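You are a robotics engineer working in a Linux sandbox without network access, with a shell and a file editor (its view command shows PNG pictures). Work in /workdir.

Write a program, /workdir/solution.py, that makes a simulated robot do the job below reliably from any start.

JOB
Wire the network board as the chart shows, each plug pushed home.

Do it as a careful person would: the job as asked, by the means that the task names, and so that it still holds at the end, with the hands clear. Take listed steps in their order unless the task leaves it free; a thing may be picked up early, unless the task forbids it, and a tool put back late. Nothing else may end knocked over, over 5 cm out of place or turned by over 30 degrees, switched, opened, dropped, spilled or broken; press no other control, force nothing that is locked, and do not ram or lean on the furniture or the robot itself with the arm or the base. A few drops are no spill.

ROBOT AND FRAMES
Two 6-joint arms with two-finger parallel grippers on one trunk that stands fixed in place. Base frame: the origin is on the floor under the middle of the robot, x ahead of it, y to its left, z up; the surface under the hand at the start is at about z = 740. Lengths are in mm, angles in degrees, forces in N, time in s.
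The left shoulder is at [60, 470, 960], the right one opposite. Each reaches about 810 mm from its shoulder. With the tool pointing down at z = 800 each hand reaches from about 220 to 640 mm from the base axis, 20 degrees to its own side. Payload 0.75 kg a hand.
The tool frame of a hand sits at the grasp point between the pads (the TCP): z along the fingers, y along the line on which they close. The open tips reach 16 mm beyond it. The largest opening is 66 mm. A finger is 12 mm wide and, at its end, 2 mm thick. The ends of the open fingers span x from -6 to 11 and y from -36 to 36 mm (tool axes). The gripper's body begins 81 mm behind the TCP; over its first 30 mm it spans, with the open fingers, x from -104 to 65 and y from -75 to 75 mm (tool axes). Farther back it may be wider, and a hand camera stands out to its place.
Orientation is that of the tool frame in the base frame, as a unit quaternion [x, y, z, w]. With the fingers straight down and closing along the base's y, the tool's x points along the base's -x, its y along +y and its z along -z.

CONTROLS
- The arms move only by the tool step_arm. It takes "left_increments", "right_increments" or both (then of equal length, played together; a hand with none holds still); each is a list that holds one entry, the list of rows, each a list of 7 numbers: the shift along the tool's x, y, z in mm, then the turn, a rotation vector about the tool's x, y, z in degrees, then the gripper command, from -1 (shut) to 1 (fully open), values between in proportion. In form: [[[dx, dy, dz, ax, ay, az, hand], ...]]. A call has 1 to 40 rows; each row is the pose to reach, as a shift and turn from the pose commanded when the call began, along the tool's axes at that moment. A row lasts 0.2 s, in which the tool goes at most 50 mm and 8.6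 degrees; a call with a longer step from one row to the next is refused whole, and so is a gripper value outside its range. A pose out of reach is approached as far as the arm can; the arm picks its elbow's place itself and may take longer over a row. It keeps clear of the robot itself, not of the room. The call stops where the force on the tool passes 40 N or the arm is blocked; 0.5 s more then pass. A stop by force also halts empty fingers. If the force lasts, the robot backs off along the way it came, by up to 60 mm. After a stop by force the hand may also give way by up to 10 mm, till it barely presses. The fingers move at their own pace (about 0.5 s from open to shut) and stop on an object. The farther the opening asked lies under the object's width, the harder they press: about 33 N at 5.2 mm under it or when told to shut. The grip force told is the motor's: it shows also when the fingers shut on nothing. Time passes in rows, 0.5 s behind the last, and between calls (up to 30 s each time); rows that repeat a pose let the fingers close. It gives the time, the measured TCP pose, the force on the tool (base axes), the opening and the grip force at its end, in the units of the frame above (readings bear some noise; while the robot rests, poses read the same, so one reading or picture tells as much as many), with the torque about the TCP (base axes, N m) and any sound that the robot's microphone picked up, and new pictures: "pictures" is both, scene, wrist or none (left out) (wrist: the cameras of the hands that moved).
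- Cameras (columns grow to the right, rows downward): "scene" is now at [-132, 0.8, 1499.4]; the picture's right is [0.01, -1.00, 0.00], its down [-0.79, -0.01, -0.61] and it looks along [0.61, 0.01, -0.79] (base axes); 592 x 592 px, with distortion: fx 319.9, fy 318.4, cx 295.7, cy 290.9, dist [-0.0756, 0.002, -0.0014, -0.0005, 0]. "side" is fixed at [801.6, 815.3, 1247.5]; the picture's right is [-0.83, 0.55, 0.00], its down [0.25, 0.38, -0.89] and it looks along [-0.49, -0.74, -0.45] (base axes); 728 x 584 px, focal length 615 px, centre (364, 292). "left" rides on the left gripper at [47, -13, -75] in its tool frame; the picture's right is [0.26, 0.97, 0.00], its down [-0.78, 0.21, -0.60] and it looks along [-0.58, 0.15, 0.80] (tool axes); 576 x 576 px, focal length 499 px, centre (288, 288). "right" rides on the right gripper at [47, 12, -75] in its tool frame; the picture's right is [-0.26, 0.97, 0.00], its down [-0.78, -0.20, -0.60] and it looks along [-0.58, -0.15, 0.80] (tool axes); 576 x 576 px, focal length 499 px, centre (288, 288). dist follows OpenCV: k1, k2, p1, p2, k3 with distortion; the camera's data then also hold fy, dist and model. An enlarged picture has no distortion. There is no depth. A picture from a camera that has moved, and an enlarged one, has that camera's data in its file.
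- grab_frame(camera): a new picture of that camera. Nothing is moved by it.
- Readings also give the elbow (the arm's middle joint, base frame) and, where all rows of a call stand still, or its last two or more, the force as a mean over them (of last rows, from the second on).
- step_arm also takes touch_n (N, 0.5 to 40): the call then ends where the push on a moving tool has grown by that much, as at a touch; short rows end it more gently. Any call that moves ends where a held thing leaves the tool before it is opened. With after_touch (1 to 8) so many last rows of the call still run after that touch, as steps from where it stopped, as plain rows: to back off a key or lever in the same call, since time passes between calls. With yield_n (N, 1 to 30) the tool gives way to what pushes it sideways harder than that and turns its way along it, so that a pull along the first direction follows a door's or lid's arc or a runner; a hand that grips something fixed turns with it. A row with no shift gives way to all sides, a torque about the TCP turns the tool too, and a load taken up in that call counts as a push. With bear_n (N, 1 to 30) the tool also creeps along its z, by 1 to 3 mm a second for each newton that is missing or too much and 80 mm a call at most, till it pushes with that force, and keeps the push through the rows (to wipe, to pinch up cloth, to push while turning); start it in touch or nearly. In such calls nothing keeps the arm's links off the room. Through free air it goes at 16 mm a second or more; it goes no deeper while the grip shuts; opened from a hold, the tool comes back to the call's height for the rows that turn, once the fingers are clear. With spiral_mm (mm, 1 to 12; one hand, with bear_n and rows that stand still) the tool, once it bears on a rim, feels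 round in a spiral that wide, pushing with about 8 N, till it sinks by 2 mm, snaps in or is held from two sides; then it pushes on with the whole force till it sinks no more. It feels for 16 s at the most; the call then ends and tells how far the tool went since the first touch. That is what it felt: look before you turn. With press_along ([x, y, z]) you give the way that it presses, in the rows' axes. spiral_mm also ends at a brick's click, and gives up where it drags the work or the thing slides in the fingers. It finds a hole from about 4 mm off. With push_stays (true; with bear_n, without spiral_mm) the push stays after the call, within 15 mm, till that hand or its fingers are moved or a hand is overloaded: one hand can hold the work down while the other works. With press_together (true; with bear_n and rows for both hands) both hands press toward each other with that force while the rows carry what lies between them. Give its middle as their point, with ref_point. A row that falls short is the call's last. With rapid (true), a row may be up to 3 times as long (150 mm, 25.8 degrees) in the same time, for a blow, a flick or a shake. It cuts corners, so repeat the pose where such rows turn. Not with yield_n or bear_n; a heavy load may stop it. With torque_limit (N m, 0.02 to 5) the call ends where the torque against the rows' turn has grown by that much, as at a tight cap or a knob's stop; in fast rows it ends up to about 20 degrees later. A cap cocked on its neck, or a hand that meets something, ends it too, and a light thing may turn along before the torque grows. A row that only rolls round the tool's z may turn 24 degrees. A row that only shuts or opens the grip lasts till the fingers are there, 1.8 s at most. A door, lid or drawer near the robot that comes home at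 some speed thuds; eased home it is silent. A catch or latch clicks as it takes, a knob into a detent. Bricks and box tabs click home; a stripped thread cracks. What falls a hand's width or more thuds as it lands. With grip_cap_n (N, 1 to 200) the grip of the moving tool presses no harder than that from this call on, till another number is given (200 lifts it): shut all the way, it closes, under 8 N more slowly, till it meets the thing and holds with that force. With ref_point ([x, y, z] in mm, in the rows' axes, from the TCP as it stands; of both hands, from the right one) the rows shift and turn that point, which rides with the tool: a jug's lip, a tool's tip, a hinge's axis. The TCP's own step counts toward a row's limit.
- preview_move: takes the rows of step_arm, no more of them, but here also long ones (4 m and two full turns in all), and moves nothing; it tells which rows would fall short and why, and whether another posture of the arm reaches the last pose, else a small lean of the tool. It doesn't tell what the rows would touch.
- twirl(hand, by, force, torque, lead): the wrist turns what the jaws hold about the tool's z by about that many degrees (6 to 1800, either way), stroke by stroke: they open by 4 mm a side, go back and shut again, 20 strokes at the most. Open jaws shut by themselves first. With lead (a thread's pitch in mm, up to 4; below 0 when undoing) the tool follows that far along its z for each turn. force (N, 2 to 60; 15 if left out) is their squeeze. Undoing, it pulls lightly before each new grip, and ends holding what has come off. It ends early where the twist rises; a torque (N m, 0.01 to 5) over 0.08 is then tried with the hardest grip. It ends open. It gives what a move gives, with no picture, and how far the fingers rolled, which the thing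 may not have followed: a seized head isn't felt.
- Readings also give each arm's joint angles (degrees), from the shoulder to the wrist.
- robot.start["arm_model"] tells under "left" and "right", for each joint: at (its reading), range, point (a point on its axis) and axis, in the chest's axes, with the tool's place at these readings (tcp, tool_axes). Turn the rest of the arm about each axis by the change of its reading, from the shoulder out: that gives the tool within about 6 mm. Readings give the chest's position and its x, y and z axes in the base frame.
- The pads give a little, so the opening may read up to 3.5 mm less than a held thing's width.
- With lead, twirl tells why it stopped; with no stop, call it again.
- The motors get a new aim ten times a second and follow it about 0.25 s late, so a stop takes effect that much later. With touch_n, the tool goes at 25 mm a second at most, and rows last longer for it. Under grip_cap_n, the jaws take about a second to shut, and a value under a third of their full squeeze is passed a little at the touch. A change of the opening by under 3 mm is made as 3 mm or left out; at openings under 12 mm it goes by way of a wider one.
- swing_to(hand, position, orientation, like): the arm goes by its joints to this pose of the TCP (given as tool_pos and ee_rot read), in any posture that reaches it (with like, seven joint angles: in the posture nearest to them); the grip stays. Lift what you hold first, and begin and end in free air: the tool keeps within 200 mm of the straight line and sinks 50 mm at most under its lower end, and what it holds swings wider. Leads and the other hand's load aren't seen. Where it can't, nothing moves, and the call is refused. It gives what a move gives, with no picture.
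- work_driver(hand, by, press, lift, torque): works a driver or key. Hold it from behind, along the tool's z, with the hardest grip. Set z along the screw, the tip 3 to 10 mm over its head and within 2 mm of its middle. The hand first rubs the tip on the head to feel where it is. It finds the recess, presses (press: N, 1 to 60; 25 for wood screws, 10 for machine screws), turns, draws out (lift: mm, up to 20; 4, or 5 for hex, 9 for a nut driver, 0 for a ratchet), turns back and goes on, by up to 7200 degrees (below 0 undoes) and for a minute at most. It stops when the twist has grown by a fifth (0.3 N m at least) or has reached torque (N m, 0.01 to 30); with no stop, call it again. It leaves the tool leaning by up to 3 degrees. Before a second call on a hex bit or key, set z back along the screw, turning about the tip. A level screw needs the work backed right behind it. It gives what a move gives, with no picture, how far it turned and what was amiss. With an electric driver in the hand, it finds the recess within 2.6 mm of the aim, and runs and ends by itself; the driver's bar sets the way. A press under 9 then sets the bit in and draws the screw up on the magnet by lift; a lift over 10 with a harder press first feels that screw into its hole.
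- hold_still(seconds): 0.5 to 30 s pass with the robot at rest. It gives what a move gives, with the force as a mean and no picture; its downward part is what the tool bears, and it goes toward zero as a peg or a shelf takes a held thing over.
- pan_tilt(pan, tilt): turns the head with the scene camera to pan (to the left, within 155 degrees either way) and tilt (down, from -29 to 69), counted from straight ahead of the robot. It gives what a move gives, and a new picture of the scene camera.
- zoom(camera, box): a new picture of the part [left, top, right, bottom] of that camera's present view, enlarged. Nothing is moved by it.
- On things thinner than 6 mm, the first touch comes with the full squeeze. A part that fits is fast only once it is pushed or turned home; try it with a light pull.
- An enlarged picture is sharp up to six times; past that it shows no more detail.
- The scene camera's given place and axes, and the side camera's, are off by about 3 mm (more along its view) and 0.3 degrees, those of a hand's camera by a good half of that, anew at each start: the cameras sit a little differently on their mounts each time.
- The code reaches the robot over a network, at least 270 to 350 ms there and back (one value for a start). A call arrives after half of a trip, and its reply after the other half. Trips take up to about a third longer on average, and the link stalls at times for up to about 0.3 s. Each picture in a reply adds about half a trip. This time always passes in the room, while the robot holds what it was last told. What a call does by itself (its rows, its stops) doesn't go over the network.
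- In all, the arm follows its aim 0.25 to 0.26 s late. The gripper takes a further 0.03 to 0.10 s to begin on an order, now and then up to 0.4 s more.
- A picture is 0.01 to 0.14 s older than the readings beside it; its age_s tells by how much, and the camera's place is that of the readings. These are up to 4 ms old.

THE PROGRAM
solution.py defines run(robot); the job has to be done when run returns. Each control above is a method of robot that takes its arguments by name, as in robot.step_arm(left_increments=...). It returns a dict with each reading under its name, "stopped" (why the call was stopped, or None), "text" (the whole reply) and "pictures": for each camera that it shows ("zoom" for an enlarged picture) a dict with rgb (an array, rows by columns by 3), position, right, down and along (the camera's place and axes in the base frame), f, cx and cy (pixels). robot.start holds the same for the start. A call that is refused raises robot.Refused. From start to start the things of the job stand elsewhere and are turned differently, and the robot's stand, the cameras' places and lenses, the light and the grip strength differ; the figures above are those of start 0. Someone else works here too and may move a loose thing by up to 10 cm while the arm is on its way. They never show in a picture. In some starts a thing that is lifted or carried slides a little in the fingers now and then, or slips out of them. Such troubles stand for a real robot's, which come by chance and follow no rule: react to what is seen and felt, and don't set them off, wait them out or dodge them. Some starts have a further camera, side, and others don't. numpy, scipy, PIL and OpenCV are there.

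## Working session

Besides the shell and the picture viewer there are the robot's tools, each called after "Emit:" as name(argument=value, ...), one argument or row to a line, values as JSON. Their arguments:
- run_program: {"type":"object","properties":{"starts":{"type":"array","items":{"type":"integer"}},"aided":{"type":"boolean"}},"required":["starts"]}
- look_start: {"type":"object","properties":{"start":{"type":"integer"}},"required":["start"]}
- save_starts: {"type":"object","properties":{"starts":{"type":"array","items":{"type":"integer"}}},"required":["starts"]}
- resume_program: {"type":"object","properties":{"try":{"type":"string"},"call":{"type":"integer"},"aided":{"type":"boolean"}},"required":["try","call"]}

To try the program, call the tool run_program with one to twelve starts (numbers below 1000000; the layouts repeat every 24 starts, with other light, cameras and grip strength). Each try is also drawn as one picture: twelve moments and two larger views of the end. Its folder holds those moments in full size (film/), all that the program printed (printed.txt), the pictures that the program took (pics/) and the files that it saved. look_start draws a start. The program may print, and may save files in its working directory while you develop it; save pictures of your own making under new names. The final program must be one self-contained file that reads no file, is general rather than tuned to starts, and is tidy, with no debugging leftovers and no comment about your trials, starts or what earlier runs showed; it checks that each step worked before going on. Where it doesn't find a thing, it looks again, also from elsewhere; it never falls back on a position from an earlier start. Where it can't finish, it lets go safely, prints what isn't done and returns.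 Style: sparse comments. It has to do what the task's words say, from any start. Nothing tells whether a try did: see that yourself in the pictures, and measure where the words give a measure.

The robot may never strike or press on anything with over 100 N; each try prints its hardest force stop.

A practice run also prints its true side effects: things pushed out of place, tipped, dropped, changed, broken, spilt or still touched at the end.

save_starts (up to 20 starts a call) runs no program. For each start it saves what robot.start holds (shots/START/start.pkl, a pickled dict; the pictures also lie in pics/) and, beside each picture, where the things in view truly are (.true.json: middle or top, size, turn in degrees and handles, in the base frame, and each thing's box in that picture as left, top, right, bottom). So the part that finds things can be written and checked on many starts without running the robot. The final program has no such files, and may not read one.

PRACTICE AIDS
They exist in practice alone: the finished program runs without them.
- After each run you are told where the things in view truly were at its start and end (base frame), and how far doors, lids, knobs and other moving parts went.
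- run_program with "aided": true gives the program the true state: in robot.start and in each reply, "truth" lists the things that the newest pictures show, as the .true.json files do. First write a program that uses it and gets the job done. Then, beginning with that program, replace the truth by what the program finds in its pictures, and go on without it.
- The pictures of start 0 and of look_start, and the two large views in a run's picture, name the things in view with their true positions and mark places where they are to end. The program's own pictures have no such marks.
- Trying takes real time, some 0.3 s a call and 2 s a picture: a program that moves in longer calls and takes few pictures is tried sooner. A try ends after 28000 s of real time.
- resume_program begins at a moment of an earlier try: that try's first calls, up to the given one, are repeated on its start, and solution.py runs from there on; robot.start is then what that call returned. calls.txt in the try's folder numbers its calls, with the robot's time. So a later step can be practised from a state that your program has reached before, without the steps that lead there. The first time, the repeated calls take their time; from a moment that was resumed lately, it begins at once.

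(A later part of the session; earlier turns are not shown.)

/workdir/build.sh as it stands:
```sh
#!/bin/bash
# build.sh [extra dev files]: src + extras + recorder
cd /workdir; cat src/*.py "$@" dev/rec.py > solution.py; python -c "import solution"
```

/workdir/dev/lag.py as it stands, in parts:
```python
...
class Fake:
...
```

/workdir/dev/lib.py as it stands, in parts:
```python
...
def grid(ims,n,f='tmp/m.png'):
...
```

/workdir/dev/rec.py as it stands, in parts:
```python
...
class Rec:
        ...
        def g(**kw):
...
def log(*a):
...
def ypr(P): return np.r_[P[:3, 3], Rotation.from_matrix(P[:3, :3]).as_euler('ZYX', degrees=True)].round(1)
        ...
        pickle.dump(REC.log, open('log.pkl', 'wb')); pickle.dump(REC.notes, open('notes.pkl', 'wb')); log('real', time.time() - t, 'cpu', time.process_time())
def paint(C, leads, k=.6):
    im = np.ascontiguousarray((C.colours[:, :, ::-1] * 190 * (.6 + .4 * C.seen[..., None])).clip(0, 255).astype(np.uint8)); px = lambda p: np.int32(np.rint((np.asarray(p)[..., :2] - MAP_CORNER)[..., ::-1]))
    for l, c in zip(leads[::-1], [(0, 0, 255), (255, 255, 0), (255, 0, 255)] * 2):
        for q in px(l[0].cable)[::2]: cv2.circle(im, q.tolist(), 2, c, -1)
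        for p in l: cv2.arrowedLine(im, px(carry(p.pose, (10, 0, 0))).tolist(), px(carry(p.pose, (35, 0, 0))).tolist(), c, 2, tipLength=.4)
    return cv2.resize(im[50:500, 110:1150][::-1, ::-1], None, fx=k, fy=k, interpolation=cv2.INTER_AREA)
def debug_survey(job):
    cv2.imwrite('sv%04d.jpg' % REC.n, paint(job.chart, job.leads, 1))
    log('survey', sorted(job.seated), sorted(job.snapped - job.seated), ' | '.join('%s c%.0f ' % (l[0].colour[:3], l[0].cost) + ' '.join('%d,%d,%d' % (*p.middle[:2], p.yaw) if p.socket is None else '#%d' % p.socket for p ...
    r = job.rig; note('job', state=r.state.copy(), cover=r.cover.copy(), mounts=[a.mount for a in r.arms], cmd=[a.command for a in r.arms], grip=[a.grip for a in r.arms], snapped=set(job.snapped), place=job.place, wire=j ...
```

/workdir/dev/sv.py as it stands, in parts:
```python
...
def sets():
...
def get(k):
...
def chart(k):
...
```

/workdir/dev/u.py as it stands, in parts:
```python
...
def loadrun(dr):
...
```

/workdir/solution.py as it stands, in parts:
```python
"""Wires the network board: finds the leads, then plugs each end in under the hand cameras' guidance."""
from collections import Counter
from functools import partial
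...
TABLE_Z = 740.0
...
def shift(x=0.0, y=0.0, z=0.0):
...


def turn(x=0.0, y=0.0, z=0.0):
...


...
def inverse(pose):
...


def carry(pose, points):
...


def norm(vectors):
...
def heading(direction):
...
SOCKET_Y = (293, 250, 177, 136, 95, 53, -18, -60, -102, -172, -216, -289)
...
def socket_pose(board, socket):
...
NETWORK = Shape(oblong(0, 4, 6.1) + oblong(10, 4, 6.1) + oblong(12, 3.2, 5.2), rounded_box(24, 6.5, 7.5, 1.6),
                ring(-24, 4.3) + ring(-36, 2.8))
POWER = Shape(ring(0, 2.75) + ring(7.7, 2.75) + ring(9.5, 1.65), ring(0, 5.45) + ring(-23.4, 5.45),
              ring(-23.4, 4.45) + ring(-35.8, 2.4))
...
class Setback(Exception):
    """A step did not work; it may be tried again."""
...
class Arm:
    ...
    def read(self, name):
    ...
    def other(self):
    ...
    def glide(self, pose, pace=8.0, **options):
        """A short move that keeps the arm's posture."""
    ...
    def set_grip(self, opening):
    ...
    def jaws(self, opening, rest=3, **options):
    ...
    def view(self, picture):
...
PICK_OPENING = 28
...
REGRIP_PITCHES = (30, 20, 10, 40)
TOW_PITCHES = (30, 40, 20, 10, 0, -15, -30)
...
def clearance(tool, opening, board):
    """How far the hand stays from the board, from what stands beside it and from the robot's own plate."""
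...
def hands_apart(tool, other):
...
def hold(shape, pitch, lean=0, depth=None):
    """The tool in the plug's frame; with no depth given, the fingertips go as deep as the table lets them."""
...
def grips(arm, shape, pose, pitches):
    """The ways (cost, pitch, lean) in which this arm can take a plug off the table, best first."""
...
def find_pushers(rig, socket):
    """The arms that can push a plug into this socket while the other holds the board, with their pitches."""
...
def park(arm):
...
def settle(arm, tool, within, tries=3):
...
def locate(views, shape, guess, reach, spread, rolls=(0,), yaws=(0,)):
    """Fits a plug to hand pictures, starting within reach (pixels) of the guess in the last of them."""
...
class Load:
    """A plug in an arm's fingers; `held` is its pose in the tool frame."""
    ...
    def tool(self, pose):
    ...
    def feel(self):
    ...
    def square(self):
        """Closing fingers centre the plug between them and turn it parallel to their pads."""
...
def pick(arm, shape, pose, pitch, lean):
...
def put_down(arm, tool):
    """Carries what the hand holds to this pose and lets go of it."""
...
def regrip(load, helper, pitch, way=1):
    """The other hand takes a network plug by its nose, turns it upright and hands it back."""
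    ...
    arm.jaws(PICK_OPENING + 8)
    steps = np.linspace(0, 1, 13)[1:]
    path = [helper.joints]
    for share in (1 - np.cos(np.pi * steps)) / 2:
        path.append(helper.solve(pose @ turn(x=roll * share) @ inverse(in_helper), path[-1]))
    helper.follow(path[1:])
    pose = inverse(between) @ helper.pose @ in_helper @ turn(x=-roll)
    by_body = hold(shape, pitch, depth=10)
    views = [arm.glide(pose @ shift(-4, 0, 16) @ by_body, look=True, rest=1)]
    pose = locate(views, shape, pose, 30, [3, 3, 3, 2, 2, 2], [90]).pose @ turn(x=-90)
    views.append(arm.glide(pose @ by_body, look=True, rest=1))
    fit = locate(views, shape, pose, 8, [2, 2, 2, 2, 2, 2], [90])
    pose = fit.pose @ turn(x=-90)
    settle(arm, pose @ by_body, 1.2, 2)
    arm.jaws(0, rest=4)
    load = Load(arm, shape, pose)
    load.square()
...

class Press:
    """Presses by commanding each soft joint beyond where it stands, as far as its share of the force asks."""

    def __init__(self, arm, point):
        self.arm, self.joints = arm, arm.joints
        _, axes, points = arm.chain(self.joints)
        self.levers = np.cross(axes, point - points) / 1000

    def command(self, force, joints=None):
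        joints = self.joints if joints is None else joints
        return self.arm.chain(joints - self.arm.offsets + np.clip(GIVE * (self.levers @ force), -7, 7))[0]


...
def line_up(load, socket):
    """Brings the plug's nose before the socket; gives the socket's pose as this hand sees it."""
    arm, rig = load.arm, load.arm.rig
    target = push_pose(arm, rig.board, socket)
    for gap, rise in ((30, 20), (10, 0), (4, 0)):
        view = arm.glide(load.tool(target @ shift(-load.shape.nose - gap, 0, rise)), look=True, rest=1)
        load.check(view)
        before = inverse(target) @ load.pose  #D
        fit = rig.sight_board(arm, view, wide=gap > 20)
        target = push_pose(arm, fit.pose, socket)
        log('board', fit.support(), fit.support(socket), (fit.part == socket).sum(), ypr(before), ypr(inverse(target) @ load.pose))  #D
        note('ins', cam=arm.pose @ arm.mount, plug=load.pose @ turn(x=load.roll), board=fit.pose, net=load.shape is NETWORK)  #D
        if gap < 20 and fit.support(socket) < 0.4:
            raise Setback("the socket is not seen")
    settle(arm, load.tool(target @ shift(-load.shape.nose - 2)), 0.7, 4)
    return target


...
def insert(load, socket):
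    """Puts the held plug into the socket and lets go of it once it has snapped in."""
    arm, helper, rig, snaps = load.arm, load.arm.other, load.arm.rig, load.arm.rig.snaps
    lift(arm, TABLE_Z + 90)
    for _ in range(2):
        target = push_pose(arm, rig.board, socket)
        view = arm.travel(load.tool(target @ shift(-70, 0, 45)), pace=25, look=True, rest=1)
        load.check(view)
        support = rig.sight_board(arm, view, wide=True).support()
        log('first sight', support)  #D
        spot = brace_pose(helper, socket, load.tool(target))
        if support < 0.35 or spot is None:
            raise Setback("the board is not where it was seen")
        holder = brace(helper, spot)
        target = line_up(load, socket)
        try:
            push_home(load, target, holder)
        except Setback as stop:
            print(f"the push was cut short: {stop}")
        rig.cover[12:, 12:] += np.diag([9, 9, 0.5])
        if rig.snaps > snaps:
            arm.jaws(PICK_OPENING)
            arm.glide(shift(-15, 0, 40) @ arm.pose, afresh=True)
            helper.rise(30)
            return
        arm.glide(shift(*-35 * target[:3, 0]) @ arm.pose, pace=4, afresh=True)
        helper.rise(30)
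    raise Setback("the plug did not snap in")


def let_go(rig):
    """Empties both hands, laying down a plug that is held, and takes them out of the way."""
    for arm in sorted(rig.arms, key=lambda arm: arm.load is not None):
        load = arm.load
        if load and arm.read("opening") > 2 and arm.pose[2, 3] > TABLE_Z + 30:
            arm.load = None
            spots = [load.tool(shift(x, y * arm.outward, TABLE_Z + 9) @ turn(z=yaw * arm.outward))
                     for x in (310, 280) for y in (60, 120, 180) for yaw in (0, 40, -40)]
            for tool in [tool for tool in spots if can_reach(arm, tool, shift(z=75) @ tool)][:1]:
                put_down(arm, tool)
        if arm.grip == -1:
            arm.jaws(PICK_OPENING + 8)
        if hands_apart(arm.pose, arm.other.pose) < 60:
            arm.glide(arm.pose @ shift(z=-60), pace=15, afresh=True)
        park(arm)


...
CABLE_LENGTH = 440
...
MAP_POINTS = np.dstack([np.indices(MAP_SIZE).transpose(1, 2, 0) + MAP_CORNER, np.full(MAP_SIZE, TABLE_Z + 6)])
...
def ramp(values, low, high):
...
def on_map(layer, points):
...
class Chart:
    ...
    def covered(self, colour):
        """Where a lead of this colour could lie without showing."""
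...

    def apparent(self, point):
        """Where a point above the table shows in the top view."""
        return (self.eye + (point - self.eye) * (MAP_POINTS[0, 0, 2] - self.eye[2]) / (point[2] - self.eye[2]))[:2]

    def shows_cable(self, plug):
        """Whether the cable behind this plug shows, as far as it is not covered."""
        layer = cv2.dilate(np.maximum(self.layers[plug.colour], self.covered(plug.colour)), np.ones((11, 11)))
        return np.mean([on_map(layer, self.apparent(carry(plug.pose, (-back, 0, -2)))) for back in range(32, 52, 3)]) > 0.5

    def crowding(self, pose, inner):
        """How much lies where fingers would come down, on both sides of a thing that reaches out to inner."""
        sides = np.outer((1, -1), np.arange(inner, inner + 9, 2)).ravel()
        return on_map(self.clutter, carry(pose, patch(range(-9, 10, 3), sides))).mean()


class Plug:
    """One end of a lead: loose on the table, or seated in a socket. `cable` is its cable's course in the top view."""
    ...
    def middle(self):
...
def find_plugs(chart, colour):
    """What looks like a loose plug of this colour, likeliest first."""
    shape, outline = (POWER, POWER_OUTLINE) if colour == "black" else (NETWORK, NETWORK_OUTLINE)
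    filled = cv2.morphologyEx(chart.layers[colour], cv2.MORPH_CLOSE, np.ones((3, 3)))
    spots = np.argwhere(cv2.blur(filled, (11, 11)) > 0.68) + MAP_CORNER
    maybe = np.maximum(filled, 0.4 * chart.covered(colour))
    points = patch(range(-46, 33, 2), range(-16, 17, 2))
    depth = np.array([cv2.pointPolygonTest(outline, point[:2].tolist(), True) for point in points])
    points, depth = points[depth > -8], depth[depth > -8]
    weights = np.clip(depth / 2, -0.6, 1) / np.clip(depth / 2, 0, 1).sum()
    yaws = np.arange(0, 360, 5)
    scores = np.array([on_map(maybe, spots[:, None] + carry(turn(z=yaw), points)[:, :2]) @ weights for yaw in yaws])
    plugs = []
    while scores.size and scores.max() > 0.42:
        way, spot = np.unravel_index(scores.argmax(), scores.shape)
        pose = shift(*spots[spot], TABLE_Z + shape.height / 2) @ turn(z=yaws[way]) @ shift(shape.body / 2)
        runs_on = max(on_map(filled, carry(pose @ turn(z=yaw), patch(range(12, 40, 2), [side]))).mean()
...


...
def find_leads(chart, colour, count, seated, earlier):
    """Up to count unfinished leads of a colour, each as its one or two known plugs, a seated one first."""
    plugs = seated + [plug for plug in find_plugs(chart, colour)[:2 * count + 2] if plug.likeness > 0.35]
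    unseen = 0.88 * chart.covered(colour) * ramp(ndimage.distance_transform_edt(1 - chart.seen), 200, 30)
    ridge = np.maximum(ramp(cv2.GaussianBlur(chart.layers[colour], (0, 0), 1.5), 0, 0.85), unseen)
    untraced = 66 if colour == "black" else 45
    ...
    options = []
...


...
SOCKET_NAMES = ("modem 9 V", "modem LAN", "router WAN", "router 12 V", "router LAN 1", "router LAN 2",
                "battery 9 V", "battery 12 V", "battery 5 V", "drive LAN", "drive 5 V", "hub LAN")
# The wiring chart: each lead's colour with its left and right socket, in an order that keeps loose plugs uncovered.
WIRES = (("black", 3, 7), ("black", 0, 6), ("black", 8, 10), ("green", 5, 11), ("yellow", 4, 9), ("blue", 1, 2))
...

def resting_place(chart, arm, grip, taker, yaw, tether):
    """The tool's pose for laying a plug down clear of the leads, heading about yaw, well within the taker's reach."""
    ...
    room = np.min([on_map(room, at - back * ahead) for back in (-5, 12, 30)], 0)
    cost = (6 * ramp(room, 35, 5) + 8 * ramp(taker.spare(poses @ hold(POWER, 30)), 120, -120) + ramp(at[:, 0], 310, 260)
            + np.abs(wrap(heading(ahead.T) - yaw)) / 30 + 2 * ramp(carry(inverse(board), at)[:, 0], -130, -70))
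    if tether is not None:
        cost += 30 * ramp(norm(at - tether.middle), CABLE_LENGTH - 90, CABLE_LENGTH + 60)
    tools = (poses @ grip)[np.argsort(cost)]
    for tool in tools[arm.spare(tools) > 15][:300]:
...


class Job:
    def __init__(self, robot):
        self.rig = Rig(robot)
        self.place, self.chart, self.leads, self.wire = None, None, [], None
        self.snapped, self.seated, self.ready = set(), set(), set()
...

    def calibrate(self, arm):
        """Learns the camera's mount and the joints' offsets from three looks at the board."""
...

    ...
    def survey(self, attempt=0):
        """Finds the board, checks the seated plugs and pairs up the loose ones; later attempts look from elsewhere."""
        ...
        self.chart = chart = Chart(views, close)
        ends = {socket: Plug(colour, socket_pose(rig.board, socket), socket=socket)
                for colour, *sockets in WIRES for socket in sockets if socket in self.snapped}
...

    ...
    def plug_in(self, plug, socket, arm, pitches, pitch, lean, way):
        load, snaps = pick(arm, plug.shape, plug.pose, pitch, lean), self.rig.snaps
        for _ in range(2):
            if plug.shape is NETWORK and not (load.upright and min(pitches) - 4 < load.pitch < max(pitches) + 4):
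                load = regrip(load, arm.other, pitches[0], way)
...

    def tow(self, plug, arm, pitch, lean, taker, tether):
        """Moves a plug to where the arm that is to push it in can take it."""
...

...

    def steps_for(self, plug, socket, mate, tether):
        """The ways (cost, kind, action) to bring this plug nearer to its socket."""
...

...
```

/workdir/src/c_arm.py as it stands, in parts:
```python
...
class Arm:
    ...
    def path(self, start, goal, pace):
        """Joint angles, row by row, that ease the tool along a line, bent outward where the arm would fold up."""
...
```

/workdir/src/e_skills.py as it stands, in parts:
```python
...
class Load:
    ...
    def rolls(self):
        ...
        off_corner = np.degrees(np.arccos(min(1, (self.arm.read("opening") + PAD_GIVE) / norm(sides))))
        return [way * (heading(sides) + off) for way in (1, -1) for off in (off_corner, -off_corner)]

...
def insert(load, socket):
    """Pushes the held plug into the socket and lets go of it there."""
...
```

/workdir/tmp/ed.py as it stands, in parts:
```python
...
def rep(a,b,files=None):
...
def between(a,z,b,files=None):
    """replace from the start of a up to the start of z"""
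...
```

View /workdir/tmp/m.png

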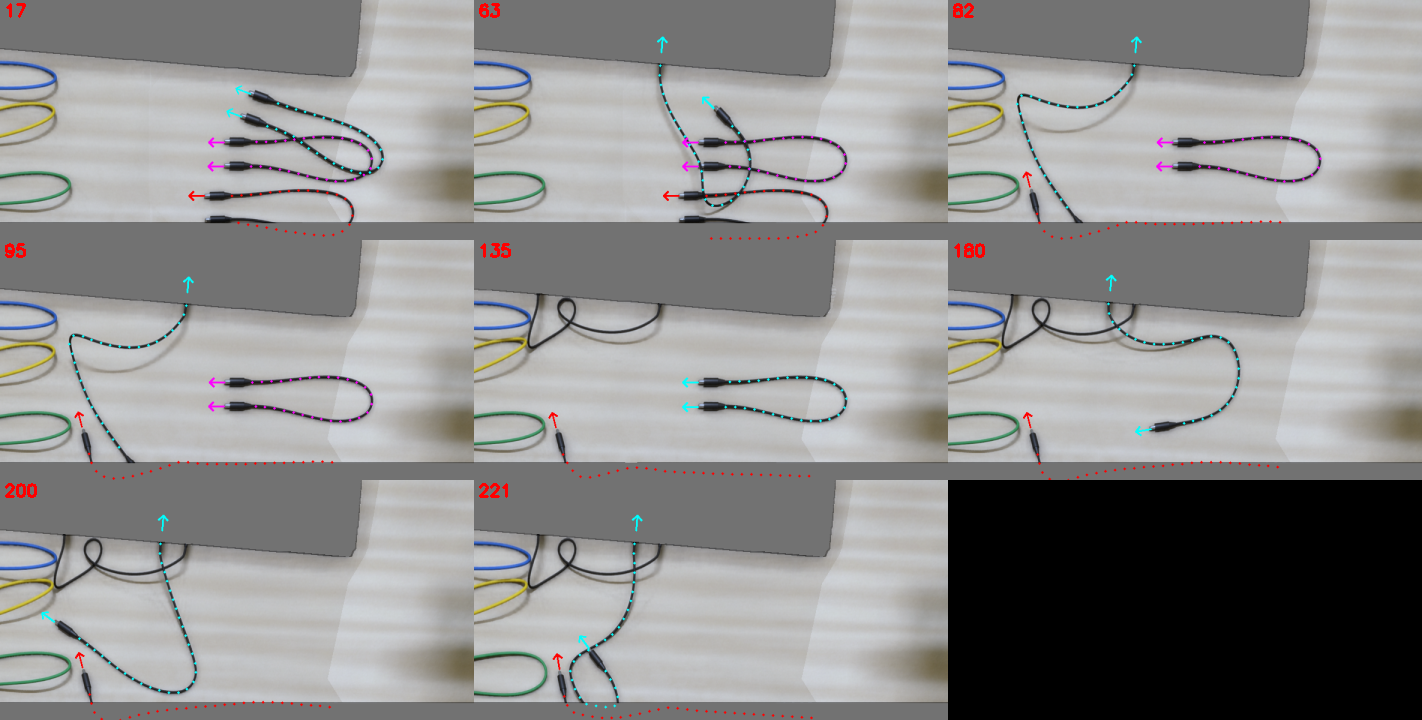

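```bash
cd /workdir; python dev/rs.py 019_start53 0 327 >/dev/null; tmp/lg 019_start53 '=====|SETBACK' 70
```

```text
[17 65s] ===== plug in 7 -2.94 0 [array([439.0 , -174.5, 745.4, 100.0 
[60 172s] ===== look 3 -3 0 None
[73 230s] ===== drag 3 0 0 ['left', array([521.0 , -8.3, 774.2, -1.5, 
[89 275s] ===== plug in 3 -6.29 0 [array([351.3, 144.3, 745.4, 45.0 , 
[134 388s] ===== plug in 6 0.21 0 [array([344.0 , -129.3, 745.4, 95.0 
[174 494s] SETBACK the plug is not seen in the fingers
[189 522s] ===== plug in 6 -4.72 1 [array([297.0 , -40.3, 745.4, 85.0 
[227 621s] SETBACK the board is not where it was seen
[232 634s] SETBACK stopped in row 9 (right hand): the force on the too
[240 645s] ===== tow 11 2.66 0 [array([275.0 , 414.0 , 747.5, 95.0 , 0
[259 699s] ===== plug in 10 7.59 0 [array([285.0 , -112.7, 745.4, 105.
[302 810s] ===== plug in 8 -1.84 0 [array([308.0 , -285.7, 745.4, -90.
[305 834s] SETBACK the plug is not where it was seen
[314 850s] ===== plug in 8 -1.9 1 [array([308.0 , -285.7, 745.4, -90.0
[318 876s] SETBACK the plug has moved
[327 892s] ===== tow 8 1.35 0 [array([304.0 , -295.7, 745.4, -95.0 , 0
[328 911s] SETBACK the plug is not where it was seen
[335 922s] ===== plug in 8 -4.53 2 [array([304.0 , -295.7, 745.4, -95.
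[338 945s] SETBACK the plug is not where it was seen
[347 960s] ===== drag 8 2.97 0 ['right', array([352.7, -261.8, 774.2, 
[351 986s] SETBACK the fingers missed the cable
[359 999s] ===== tow 8 1.35 1 [array([304.0 , -295.7, 745.4, -95.0 , 0
[360 1019s] SETBACK the plug is not where it was seen
```

View /workdir/tmp/m.png

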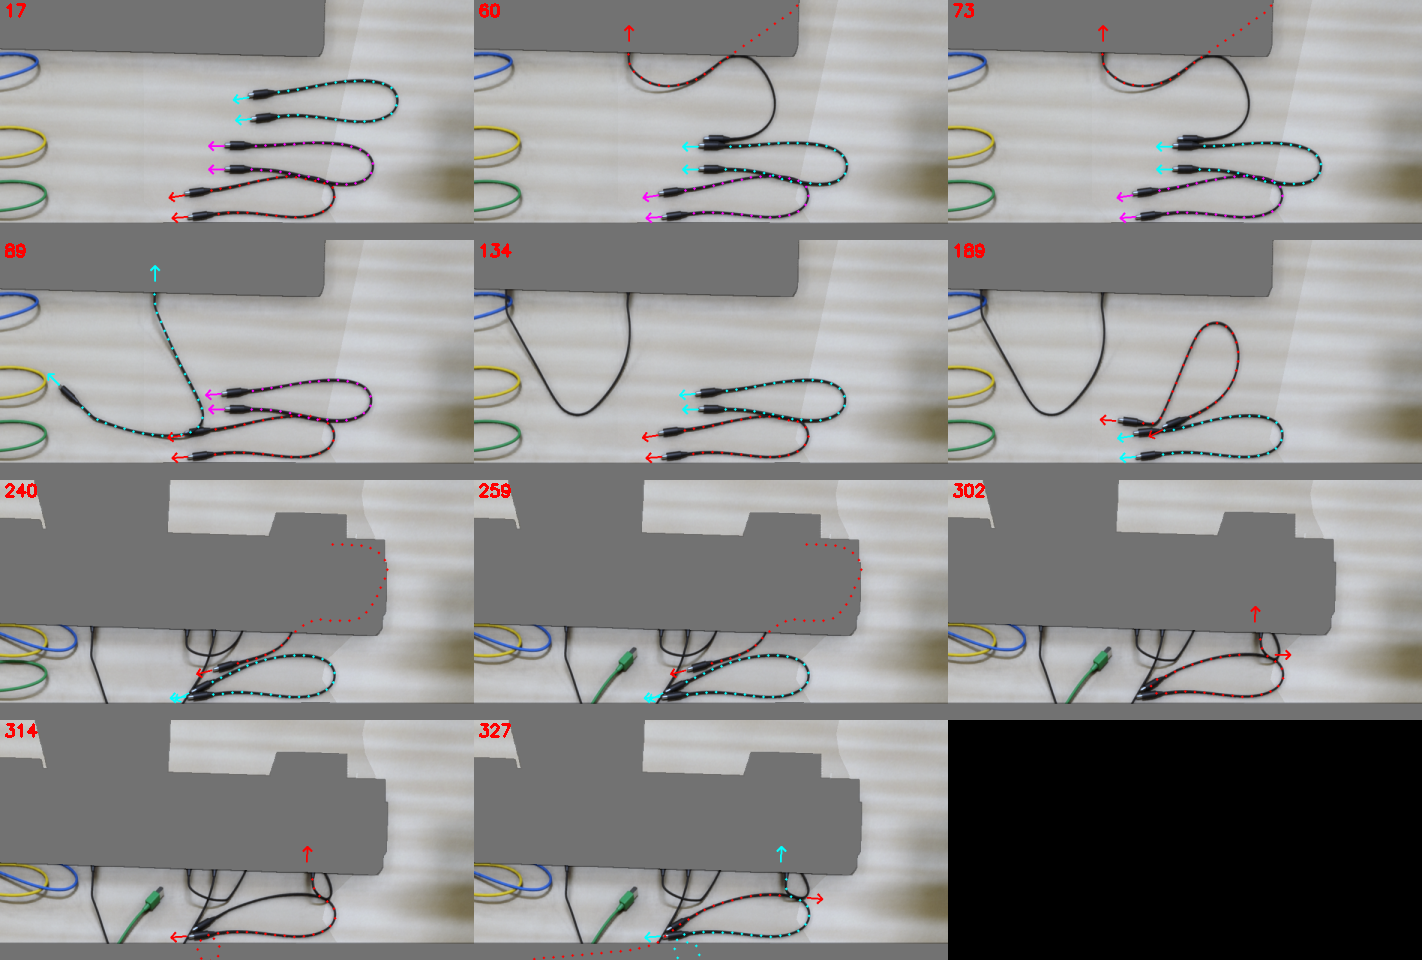

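```bash
cd /workdir; cat > tmp/p3.py <<'E'
from ed import *
rep('''    scores = np.array([on_map(maybe, spots[:, None] + carry(turn(z=yaw), points)[:, :2]) @ weights for yaw in yaws])
''','''    lopsided = weights[:, None] * (1 + 0.6 * np.outer(np.sign(points[:, 1]) * (depth < 0), (1, -1)))  # for a neighbour
    scores = np.array([(on_map(maybe, spots[:, None] + carry(turn(z=yaw), points)[:, :2]) @ lopsided).max(1) for yaw in yaws])
''')
rep('''    unseen = 0.88 * chart.covered(colour) * ramp(ndimage.distance_transform_edt(1 - chart.seen), 200, 30)
''','''    out_of_sight = ndimage.distance_transform_edt(1 - chart.seen) * np.where(MAP_POINTS[..., 0] < 300, 1, 4)
    unseen = 0.88 * chart.covered(colour) * ramp(out_of_sight, 200, 30)
''')
rep('''    def apparent(self, point):
        """Where a point above the table shows in the top view."""
        return (self.eye + (point - self.eye) * (MAP_POINTS[0, 0, 2] - self.eye[2]) / (point[2] - self.eye[2]))[:2]
''','''    def apparent(self, point):
        """Where a point above the table shows in the top view."""
        return (self.eye + (point - self.eye) * (MAP_POINTS[0, 0, 2] - self.eye[2]) / (point[2] - self.eye[2]))[:2]

    def true_pose(self, plug):
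        """A network plug is found by its lit top, which shows beyond where the plug lies."""
        top = plug.middle + (0, 0, 5 * (plug.shape is NETWORK))
        return shift(*top[:2] - self.apparent(top)) @ plug.pose

    def lies_under(self, plug, colours):
        """Whether a lead of one of these colours crosses over this plug's cable."""
        course = np.linspace(plug.cable[:-1], plug.cable[1:], 8, endpoint=False).reshape(-1, 2)
        own = on_map(self.layers[plug.colour], course)
        return any((on_map(self.layers[colour], course) - own > 0.5).sum() > 3 for colour in colours if colour != "black")
''')
rep("return [way * (heading(sides) + off) for way in (1, -1) for off in (off_corner, -off_corner)]","return [0, 90] + [way * (heading(sides) + off) for way in (1, -1) for off in (off_corner, -off_corner)]")
rep('''        before = inverse(target) @ load.pose  #D
''','''        if clearance(load.tool(target), load.shape.height, rig.board) < 0.5:
            raise Setback("the plug has slipped too far in the fingers")
        before = inverse(target) @ load.pose  #D
''')
between('''    views = [arm.glide(pose @ shift(-4, 0, 16) @ by_body''','class Press:','''    for _ in range(2):
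        arm.set_grip(PICK_OPENING + 8)
        views = [arm.glide(pose @ shift(-4, 0, 16) @ by_body, look=True, rest=1)]
        pose = locate(views, shape, pose, 30, [3, 3, 3, 2 + loose / 2, 3, 3], [90]).pose @ turn(x=-90)
        views.append(arm.glide(pose @ by_body, look=True, rest=1))
        pose = locate(views, shape, pose, 8, [2, 2, 2, 2, 2, 2], [90]).pose @ turn(x=-90)
        settle(arm, pose @ by_body, 1.2, 2)
        arm.jaws(0, rest=4)
        log('regrip', arm.read('opening'), ypr(inverse(pose @ by_body) @ arm.pose), helper.joints)  #D
        if arm.read("opening") > 10:
            break
    load = Load(arm, shape, pose)
    load.square()
    helper.jaws(PICK_OPENING)
    helper.glide(helper.pose @ shift(z=-70), pace=20, afresh=True)
    park(helper)
    load.feel()
    return load


''')
between('\n\ndef let_go(rig):',None,'')
between('# The wiring chart:','def resting_place','''# The wiring chart: each lead's colour with its left and right socket, and a rank that keeps loose leads uncovered.
WIRES = {("black", 3, 7): 0, ("green", 5, 11): 8, ("yellow", 4, 9): 8, ("blue", 1, 2): 12,
         ("black", 0, 6): 26, ("black", 8, 10): 36}
HEAD_ANGLES = ((0, 52), (0, 52), (5, 56), (-5, 47))
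Step = namedtuple("Step", "cost wire name plug action")


def rightful_socket(plug, lead, left, right):
    """The socket for this plug with which the lead does not cross itself."""
    apart = lead[-1].middle - lead[0].middle
    ahead = lead[0].pose[:3, 0] + lead[-1].pose[:3, 0] if abs(apart[1]) < 150 else (1, 0, 0)
    return left if (np.cross(ahead, apart)[2] < 0) == (plug is lead[0]) else right


''')
rep(''' + ramp(at[:, 0], 310, 260)
''','''
''')
rep('''    if tether is not None:
        cost += 30 * ramp(norm(at - tether.middle), CABLE_LENGTH - 90, CABLE_LENGTH + 60)
''','''    near_edge = ramp((at - 100 * ahead)[:, 0], 280, 180) + ramp(at[:, 0], 310, 260)
    if tether is None:
        cost += 3 * near_edge
    else:
        cost += near_edge + 30 * ramp(norm(at - tether.middle), CABLE_LENGTH - 90, CABLE_LENGTH + 60)
''')
between('        self.place, self.chart, self.leads, self.wire = ','    def calibrate','''        self.place = self.chart = self.wire = None
        self.leads, self.refuted, self.seated = [], [], {}
        self.entered, self.snapped, self.ready = set(), set(), set()
        self.tries = Counter()

''')
between('        ends = {socket: Plug(colour','    def tow(self','''        ends = [Plug(colour, socket_pose(rig.board, socket), socket=socket)
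                for colour, *sockets in WIRES for socket in sockets if socket in self.entered]
        self.seated = {plug.socket: plug for plug in ends if chart.shows_cable(plug)}
        leads = []
        for colour in chart.layers:
            wires = [self.ends(wire) for wire in WIRES if wire[0] == colour]
            finished, begun = [ends for ends in wires if len(ends) == 2], [ends[0] for ends in wires if len(ends) == 1]
            if len(finished) < len(wires):
                leads += find_leads(chart, colour, len(wires) - len(finished), finished, begun, self.leads, self.refuted)
        self.leads = leads
        debug_survey(self)  #D

    def ends(self, wire):
        return [self.seated[socket] for socket in wire[1:] if socket in self.seated]

    def open_wires(self):
        return [wire for wire in WIRES if not set(wire[1:]) <= self.snapped & set(self.seated)]

    def take(self, plug, arm, pitch, lean):
        crowded = self.chart.crowding(plug.pose @ shift(-13), plug.shape.height / 2 + 5) > 0.12
        opening = PICK_OPENING if not crowded else 15 if plug.shape is POWER else 23
        return pick(arm, plug.shape, self.chart.true_pose(plug), pitch, lean, opening)

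    def plug_in(self, plug, socket, arm, pitches, pitch, lean, way):
        load = self.take(plug, arm, pitch, lean)
        for _ in range(2):
            if plug.shape is NETWORK and not (load.upright and min(pitches) - 4 < load.pitch < max(pitches) + 4):
                load = regrip(load, pitches[0], way)
        if not load.upright:
            raise Setback("the plug could not be turned upright")
        self.push(socket, partial(insert, load, socket))
        plug.pose = socket_pose(self.rig.board, socket)

    def push(self, socket, action):
        """Runs an action that leaves a plug in the socket, and notes whether it was heard to snap home."""
        snaps = self.rig.snaps
        self.snapped.discard(socket)
        try:
            action()
            self.entered.add(socket)
        except Missing:
            self.entered.discard(socket)
            raise
        finally:
            if self.rig.snaps > snaps:
                self.snapped.add(socket)
                self.entered.add(socket)

''')
rep('''        pick(arm, plug.shape, plug.pose, pitch, lean)
        put_down(arm, tool)
''','''        self.take(plug, arm, pitch, lean)
        put_down(arm, tool)
        plug.pose = tool @ inverse(grip)
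''')
between('    def steps_for(self',None,'''    def let_go(self):
        """Empties both hands, laying down a plug that is held, and takes them out of the way."""
        for arm in sorted(self.rig.arms, key=lambda arm: arm.load is not None):
            load, arm.load = arm.load, None
            if load and arm.read("opening") > 2 and arm.pose[2, 3] > TABLE_Z + 30:
                arm.glide(load.tool(load.pose @ shift(-20)), afresh=True)
                grip = hold(load.shape, np.clip(load.pitch, -30, 45))
                put_down(arm, resting_place(self.chart, arm, grip, arm, 0, next(iter(self.ends(self.wire)), None)))
            if arm.grip == -1:
                arm.jaws(PICK_OPENING)
            if hands_apart(arm.pose, arm.other.pose) < 60:
                arm.glide(arm.pose @ shift(z=-60), pace=15, afresh=True)
            park(arm)

    def moves(self, plug, socket, mate, tether):
        """The ways (cost, name, action) to bring this plug nearer to its socket."""
        pushers, moves = find_pushers(self.rig, socket), []
        if not pushers:
            return []
        taker = next(iter(pushers))
        crowd = 20 * self.chart.crowding(plug.pose @ shift(-13), plug.shape.height / 2 + 6)
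        for arm, pitches in pushers.items():
            for cost, *grip in grips(arm, plug.shape, plug.pose, pitches if plug.shape is POWER else REGRIP_PITCHES)[:1]:
                moves.append((crowd + cost / 4 + (arm is not taker), f"plug in {arm.side}",
                              partial(self.plug_in, plug, socket, arm, pitches, *grip, 1 if socket > mate else -1)))
        detour = 6 if moves else 0
        if plug.shape is NETWORK and tether is None and abs(SOCKET_Y[socket]) > abs(SOCKET_Y[mate]) and moves:
            return []  # the inner end goes first, or the cable would not reach to where the hands meet
        for arm in self.rig.arms:
            for cost, *grip in grips(arm, plug.shape, plug.pose, TOW_PITCHES)[:1]:
                moves.append((detour + crowd + cost / 4, "tow", partial(self.tow, plug, arm, *grip, taker, tether)))
        return moves + [(9, "drag", partial(self.drag, plug.cable, taker, tether))]

    def steps(self, wire):
        """All that could be done next for this wire."""
        colour, left, right = wire
        ends = self.ends(wire)
        rank = -8 if ends or wire == self.wire else WIRES[wire]
        for end in ends:
            for arm, pitches in find_pushers(self.rig, end.socket).items() if end.socket not in self.snapped else ():
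                action = partial(push_again, arm, end.shape, end.socket, pitches[0])
                yield Step(rank - 6, wire, (end.socket, f"push {arm.side}"), None, partial(self.push, end.socket, action))
        tether = ends[0] if ends else None
        leads = [lead for lead in self.leads if lead[0].colour == colour]
        if len(ends) == 2 or (not ends and any(lead[0].socket is not None for lead in leads)):
            return
        leads = [lead for lead in leads if tether in (None, lead[0])]
        farthest = max((plug.middle[0] for lead in leads for plug in lead), default=0)
        for lead in leads:
            above = [other[0] for other in (WIRES if colour == "black" else self.open_wires())]
            base = rank + (farthest - max(plug.middle[0] for plug in lead)) / 30
            base += 7 * (tether is None and self.chart.lies_under(lead[0], above))
            for plug, socket in product(lead, (left, right)):
                if plug is tether or socket in self.seated:
                    continue
                order = 0 if tether else 3 * (socket == left) + 7 * (socket != rightful_socket(plug, lead, left, right))
                for cost, name, action in self.moves(plug, socket, left + right - socket, tether):
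                    yield Step(base + order + cost, wire, (socket, name), plug, action)
            if lead == [tether]:
                socket = left + right - tether.socket
                for taker in list(find_pushers(self.rig, socket))[:1]:
                    yield Step(rank + 6, wire, (socket, "drag"), None, partial(self.drag, tether.cable[::-1], taker, tether))
        yield Step(rank + (16 if any(len(lead) == 2 for lead in leads) else 3), wire, (left, "look"), None, None)

    def work(self):
        """Surveys the table and takes the cheapest step, over and over; what has been tried grows dearer."""
        attempt = 0
        for _ in range(70):
            step = None
            try:
                self.let_go()
                self.survey(attempt)
                steps = [step for wire in self.open_wires() for step in self.steps(wire)]
                if not steps:
                    return
                step = min(steps, key=lambda step: step.cost + 3.5 * self.tries[step.name])
                log('=====', *step.name, step.cost, self.tries[step.name], step.plug and ypr(step.plug.pose)[[0, 1, 3]].round(), step.action and [getattr(a, 'side', a) for a in step.action.args if isinstance(a, (int, Arm))])  #D
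                self.wire = step.wire
                self.tries[step.name] += 1
                attempt = 0 if step.action else self.tries[step.name]
                if step.action:
                    step.action()
                if attempt != 1:
                    self.refuted = []
            except Setback as setback:
                print(f"trying again: {setback}")
                if step is None:
                    attempt += 1
                elif isinstance(setback, Missing) and step.plug:
                    self.refuted.append(step.plug)
                log('SETBACK', setback)  #D
                self.tries['all'] += 1  #D
                if self.tries['all'] > 7: return  #D


def run(robot):
    job = Job(robot)
    job.work()
    try:
        job.let_go()
    except Setback as setback:
        print(f"the hands could not be cleared: {setback}")
    for colour, left, right in job.open_wires():
        print(f"not done: the {colour} lead from {SOCKET_NAMES[left]} to {SOCKET_NAMES[right]}")
    print(f"{len(job.snapped & set(job.seated))} of {len(SOCKET_NAMES)} plugs are home")
''')
rep('from collections import Counter','from collections import Counter, namedtuple')
E
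PYTHONPATH=tmp python tmp/p3.py; sed -i 's/sorted(job.snapped - job.seated)/sorted(job.snapped ^ set(job.seated))/; s/snapped=set(job.snapped),/snapped=set(job.snapped), entered=set(job.entered),/' dev/rec.py
cat > dev/res.py <<'E'


def main(robot):
    d = [d for n, tag, d in pickle.load(open('/workdir/runs/%s/notes.pkl' % RES[0], 'rb')) if tag == 'job' and n == RES[1]][0] if isinstance(RES, tuple) else pickle.loads(RES)
    r = robot.hold_still(seconds=.5); robot.start = {**robot.start, **r, 'pictures': {s: robot.grab_frame(camera=s)['pictures'][s] for s in ('left', 'right')}}
    job = Job(robot); g = job.rig; g.state, g.cover = d['state'], d['cover']
    for a, m, c, gr in zip(g.arms, d['mounts'], d['cmd'], d['grip']): a.mount, a.command, a.grip = m, c, gr
    job.snapped, job.entered, job.place, job.wire, job.ready = d['snapped'], d.get('entered', set(d['snapped'])), d['place'], d['wire'], set(g.arms)
    job.work(); job.let_go(); print(len(job.snapped & set(job.seated)), 'home')
E
cat > mkres.sh <<'E'
#!/bin/bash
# mkres.sh RUN CALL : solution.py that resumes the job at that survey
cd /workdir; python - "$@" <<'P'
import sys,pickle
d=[d for n,t,d in pickle.load(open('runs/%s/notes.pkl'%sys.argv[1],'rb')) if t=='job' and n==int(sys.argv[2])][0]
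open('tmp/resdata.py','w').write('\nRES = %r\n'%pickle.dumps(d))
P
./build.sh tmp/resdata.py dev/res.py
E
chmod +x mkres.sh
python dev/rs.py 019_start53 0 189; python dev/rs.py 019_start48 0 100; cat tmp/c4.py | head -40
```

```text
17 5.0s c3 317,-147,90(0.91) 357,-147,90(0.87) | c4 443,-186,95(0.88) 403,-190,95(0.88) | c12 278,-81,100(0.86) 240,-85,95(0.85) [0.91, 0.88, 0.88, 0.87, 0.86, 0.85, 0.65, 0.59, 0.56, 0.49, 0.47, 0.44]
60 5.3s c-5 278,-80,100(0.86) 240,-85,95(0.85) | c-0 317,-146,90(0.92) 355,-146,90(0.75) | c17 #7 368,-155,90(0.70) [0.92, 0.86, 0.85, 0.75, 0.7, 0.58, 0.51, 0.5, 0.48, 0.47, 0.42]
73 5.6s c-5 278,-80,100(0.86) 240,-85,95(0.85) | c-0 317,-146,90(0.92) 355,-146,90(0.75) | c9 #7 368,-154,90(0.71) [0.92, 0.86, 0.85, 0.75, 0.71, 0.56, 0.53, 0.5, 0.48, 0.47, 0.42]
89 5.3s c2 317,-146,90(0.90) 345,-141,95(0.87) | c15 #7 341,136,50(0.87) | c5 240,-85,95(0.85) 278,-78,100(0.31) [0.9, 0.87, 0.87, 0.85, 0.57, 0.56, 0.49, 0.49, 0.48, 0.42, 0.41, 0.36]
134 3.8s c-6 317,-146,90(0.91) 345,-141,95(0.87) | c3 278,-79,100(0.87) 240,-84,95(0.86) [0.91, 0.87, 0.87, 0.86, 0.59, 0.49, 0.49, 0.49, 0.48, 0.45, 0.43, 0.42]
189 4.1s c-5 240,-85,95(0.85) 278,-80,95(0.67) | c25 296,-52,85(0.71) 293,-128,115(0.52) [0.85, 0.71, 0.67, 0.58, 0.52, 0.5, 0.46, 0.39]
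17 4.1s c7 359,-148,90(0.87) 318,-147,90(0.86) | c9 393,-156,95(0.87) 433,-152,95(0.84) | c17 264,-110,85(0.86) [0.87, 0.87, 0.86, 0.86, 0.84, 0.62, 0.56]
62 4.3s c0 318,-146,90(0.86) 357,-150,95(0.56) | c19 #7 370,-128,85(0.71) | c16 264,-109,85(0.86) [0.86, 0.86, 0.71, 0.57, 0.56, 0.48, 0.4]
76 3.3s c14 #7 373,-123,90(0.81) | c-0 318,-146,90(0.86) 358,-147,85(0.60) | c16 264,-109,85(0.86) [0.86, 0.86, 0.81, 0.6, 0.58, 0.49]
96 4.0s c22 #7 346,137,55(0.90) | c12 337,-153,100(0.81) 318,-146,90(0.77) | c16 264,-109,85(0.82) [0.9, 0.82, 0.81, 0.77, 0.57, 0.46, 0.44]
import sys,time; sys.path.insert(0,'dev')
from sv import *
import lib; lib.log=lambda *a:None
from lag import Fake
for k in (0,1,5,7,15,21,22):
    t=time.time(); C,b=chart(k); n,d,_=sets()[k]; J=Job(Fake(loadrun(d))); J.rig.state[12:]=b; J.chart=C
    J.leads=[l for c in C.layers for l in find_leads(C,c,3 if c=='black' else 1,[],[])]
    P=' '.join(''.join(a.side[0]+str(p[0]) for a,p in find_pushers(J.rig,s).items()) or '--' for s in range(12))
    t=time.time(); S=sorted(J.steps(),key=lambda s:s[0]); best={}
    for s in S: best.setdefault(s[1],s)
    print(k,b.round(),P,'|',' '.join('%d%s%.0f'%(s[2],s[3][0],s[0]) for s in best.values()),round(time.time()-t,1))
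```

```bash
cd /workdir; cat > tmp/c4.py <<'E'
import sys,time; sys.path.insert(0,'dev')
from sv import *
from lag import Fake
src=open('dev/rec.py').read(); exec(src[src.index('def paint'):src.index('def debug_survey')])
ims=[]
for k in range(24):
    t=time.time(); C,b=chart(k); n,d,_=sets()[k]; J=Job(Fake(list(loadrun(d).values()))); J.rig.state[12:]=b; J.chart=C
    J.leads=[l for c in C.layers for l in find_leads(C,c,3 if c=='black' else 1,[],[],[],[])]
    best=[min(J.steps(w),key=lambda s:s.cost) for w in WIRES]
    print(k,b.round(),''.join(l[0].colour[:3] for l in J.leads if C.lies_under(l[0],C.layers)),'|',' '.join('%d%s%.0f'%(s.name[0],s.name[1][0],s.cost-WIRES[s.wire]) for s in best),[len(l) for l in J.leads],round(time.time()-t,1),flush=True)
    im=paint(C,J.leads,.4)[:165].copy(); cv2.putText(im,str(k),(4,16),0,.55,(0,0,255),2); ims.append(im)
grid(ims,4)
E
python tmp/c4.py && ./build.sh
```

```text
0 [505.  45.  -0.] yelgre | 7p0 11t7 9t7 2p2 6p1 10p0 [2, 2, 2, 2, 2, 1] 12.9
1 [524.  59.  -1.] bluyelgre | 7p2 11t7 9t7 2d16 6p3 10p2 [2, 2, 2, 2, 2, 2] 14.8
2 [509.  62.  -1.] yelgre | 7p1 11t7 9t7 2p1 6p1 10p0 [2, 2, 2, 2, 2, 1] 12.9
3 [510.  61.   3.] yelgre | 7p1 11t7 9t7 2p2 6p1 10p0 [2, 2, 2, 2, 2, 2] 14.1
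4 [512. -19.  -2.] blu | 7p0 11t0 9t0 2p7 6p0 10p0 [2, 2, 2, 2, 2, 2] 13.0
5 [534.  53.  -2.]  | 7p0 11t0 9t0 2p3 6p1 10p0 [2, 2, 2, 2, 2, 2] 14.4
6 [489. -24.   1.] yelgre | 7p2 11t7 9t12 2p4 6p2 10p2 [2, 2, 2, 2, 2, 2] 13.7
7 [515. -78.   1.] blu | 7p2 11t0 4p3 2p8 6p2 10p2 [2, 2, 2, 2, 2, 2] 12.2
8 [500.  42.  -4.]  | 7p3 11t0 9t0 2p0 0t3 10p3 [2, 2, 2, 2, 2, 2] 13.9
9 [510.  45.   5.] yelgre | 7p1 11t7 9t8 2p1 6p2 10p1 [2, 2, 2, 2, 2, 2] 13.5
10 [501.  60.  -4.]  | 7p2 11t0 9t0 2p0 6p2 10p2 [2, 2, 2, 2, 2, 2] 13.0
11 [505. -59.   1.] blu | 7p2 11t0 9t0 2p14 6p2 10p2 [2, 2, 2, 2, 2, 2] 12.2
12 [455. -35.  -5.] yelgre | 7p2 5l3 9t7 2p0 6p2 10p2 [2, 2, 1, 2, 2, 2] 13.6
13 [497. -44.  -6.]  | 7p2 11t0 9t0 2p0 6p2 10p2 [2, 2, 2, 2, 2, 1] 11.2
14 [529.  25.  -1.] gre | 7p0 11t7 9t0 2p0 6p1 10p0 [2, 2, 2, 2, 2, 2] 12.4
15 [519. -39.  -2.] bluyelgre | 7p1 11t7 9t7 2p7 6p1 10p1 [2, 2, 2, 2, 2, 1] 13.2
16 [510.  -9.  -5.]  | 7p0 11t0 9t0 2p1 6p0 10p0 [2, 2, 2, 2, 2, 2] 14.3
17 [511.  -3.  -4.] yelgre | 7p1 11t7 9t7 2p0 6p1 10p1 [2, 2, 2, 2, 2, 2] 13.6
18 [520.  24.   0.] bluyelgre | 7p0 11t7 9t7 2p7 6p1 10p0 [2, 2, 2, 2, 2, 2] 13.3
19 [502. -18.  -6.]  | 7p1 11t0 9t0 2p0 6p1 10p1 [2, 2, 2, 2, 2, 2] 13.0
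20 [507.  40.   3.] gre | 7p1 11t7 9t0 2p1 6p2 10p1 [2, 2, 2, 2, 2, 2] 13.1
21 [484. -79.  -1.] gre | 7p3 5l3 9t0 2p1 6p3 10p3 [2, 2, 1, 2, 2, 2] 13.3
22 [560.  62.  -2.] bluyelgre | 3t3 11t8 9t7 2p7 6t2 10p3 [2, 2, 2, 2, 2, 2] 10.9
23 [505. -32.   1.]  | 7p1 11t0 9t0 2p1 6p1 10p1 [2, 2, 2, 2, 2, 2] 12.8
```

View /workdir/tmp/m.png

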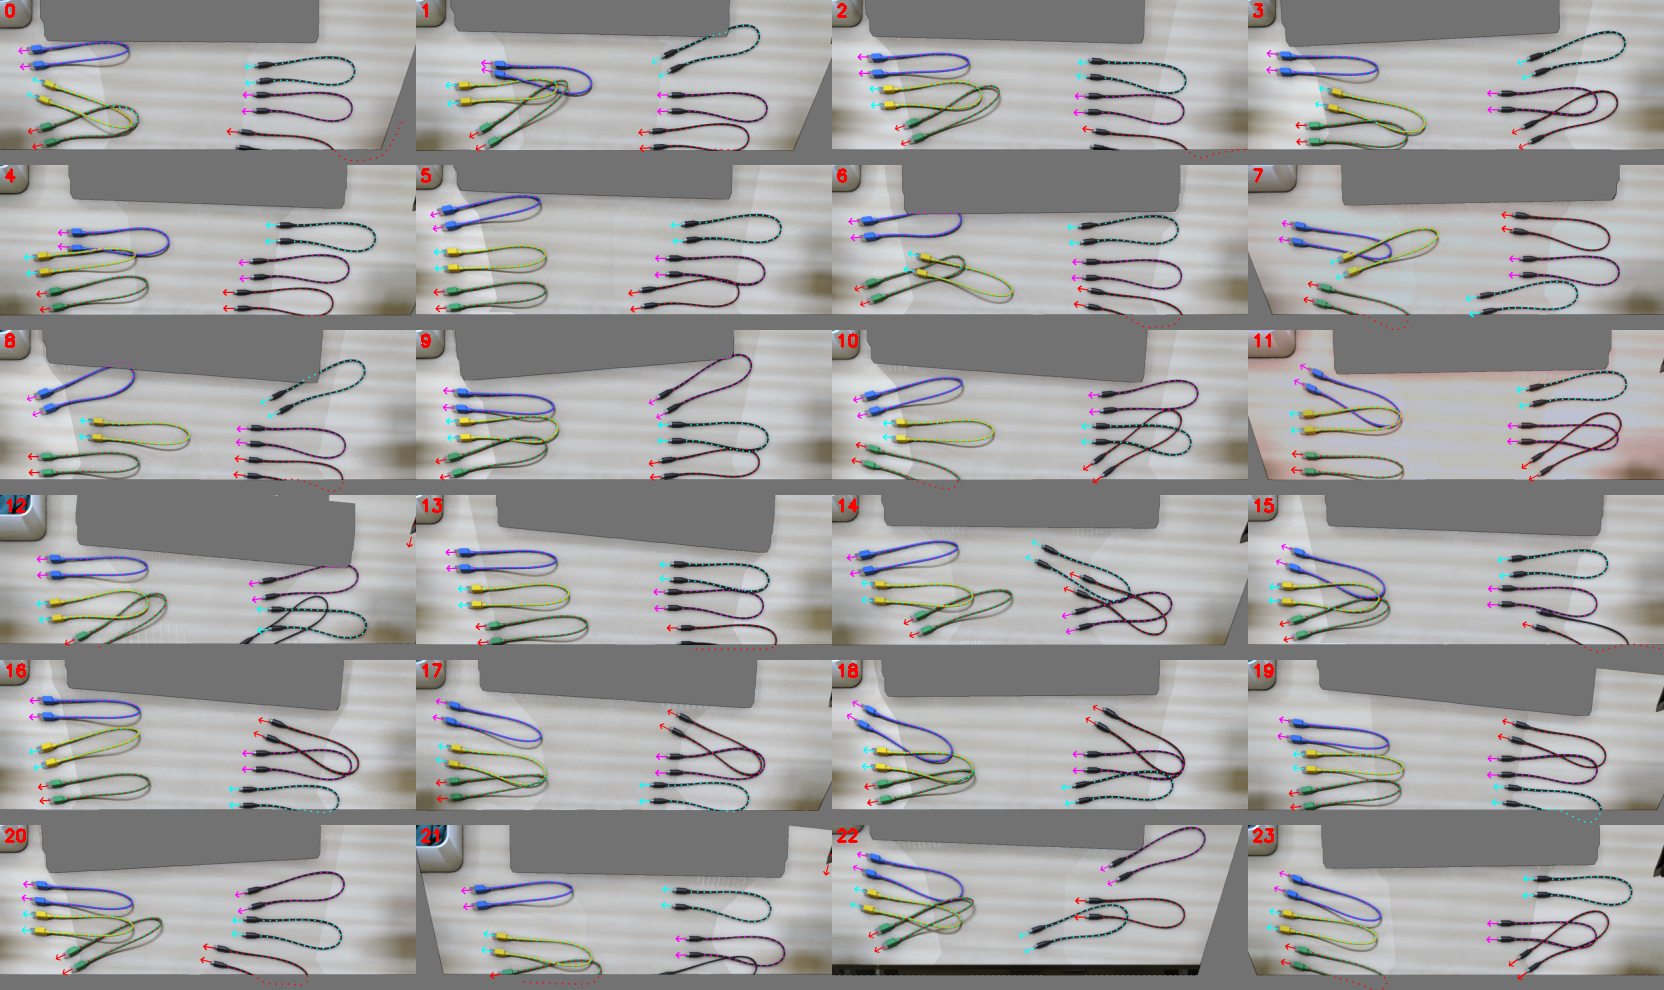

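```bash
cd /workdir; cat > tmp/c5.py <<'E'
import sys,time; sys.path.insert(0,'dev')
from sv import *
ims=[]
for k in (0,1,2,3,6,9,15,17,18,22,12,20):
    C,b=chart(k); im=(C.colours[130:360,660:930][::-1,::-1,::-1]*190).clip(0,255).astype(np.uint8); im=cv2.resize(im,None,fx=1.5,fy=1.5,interpolation=cv2.INTER_CUBIC); cv2.putText(im,str(k),(4,16),0,.55,(0,0,255),2); ims.append(im)
grid(ims,4)
E
python tmp/c5.py
```

```text
(no output)
```

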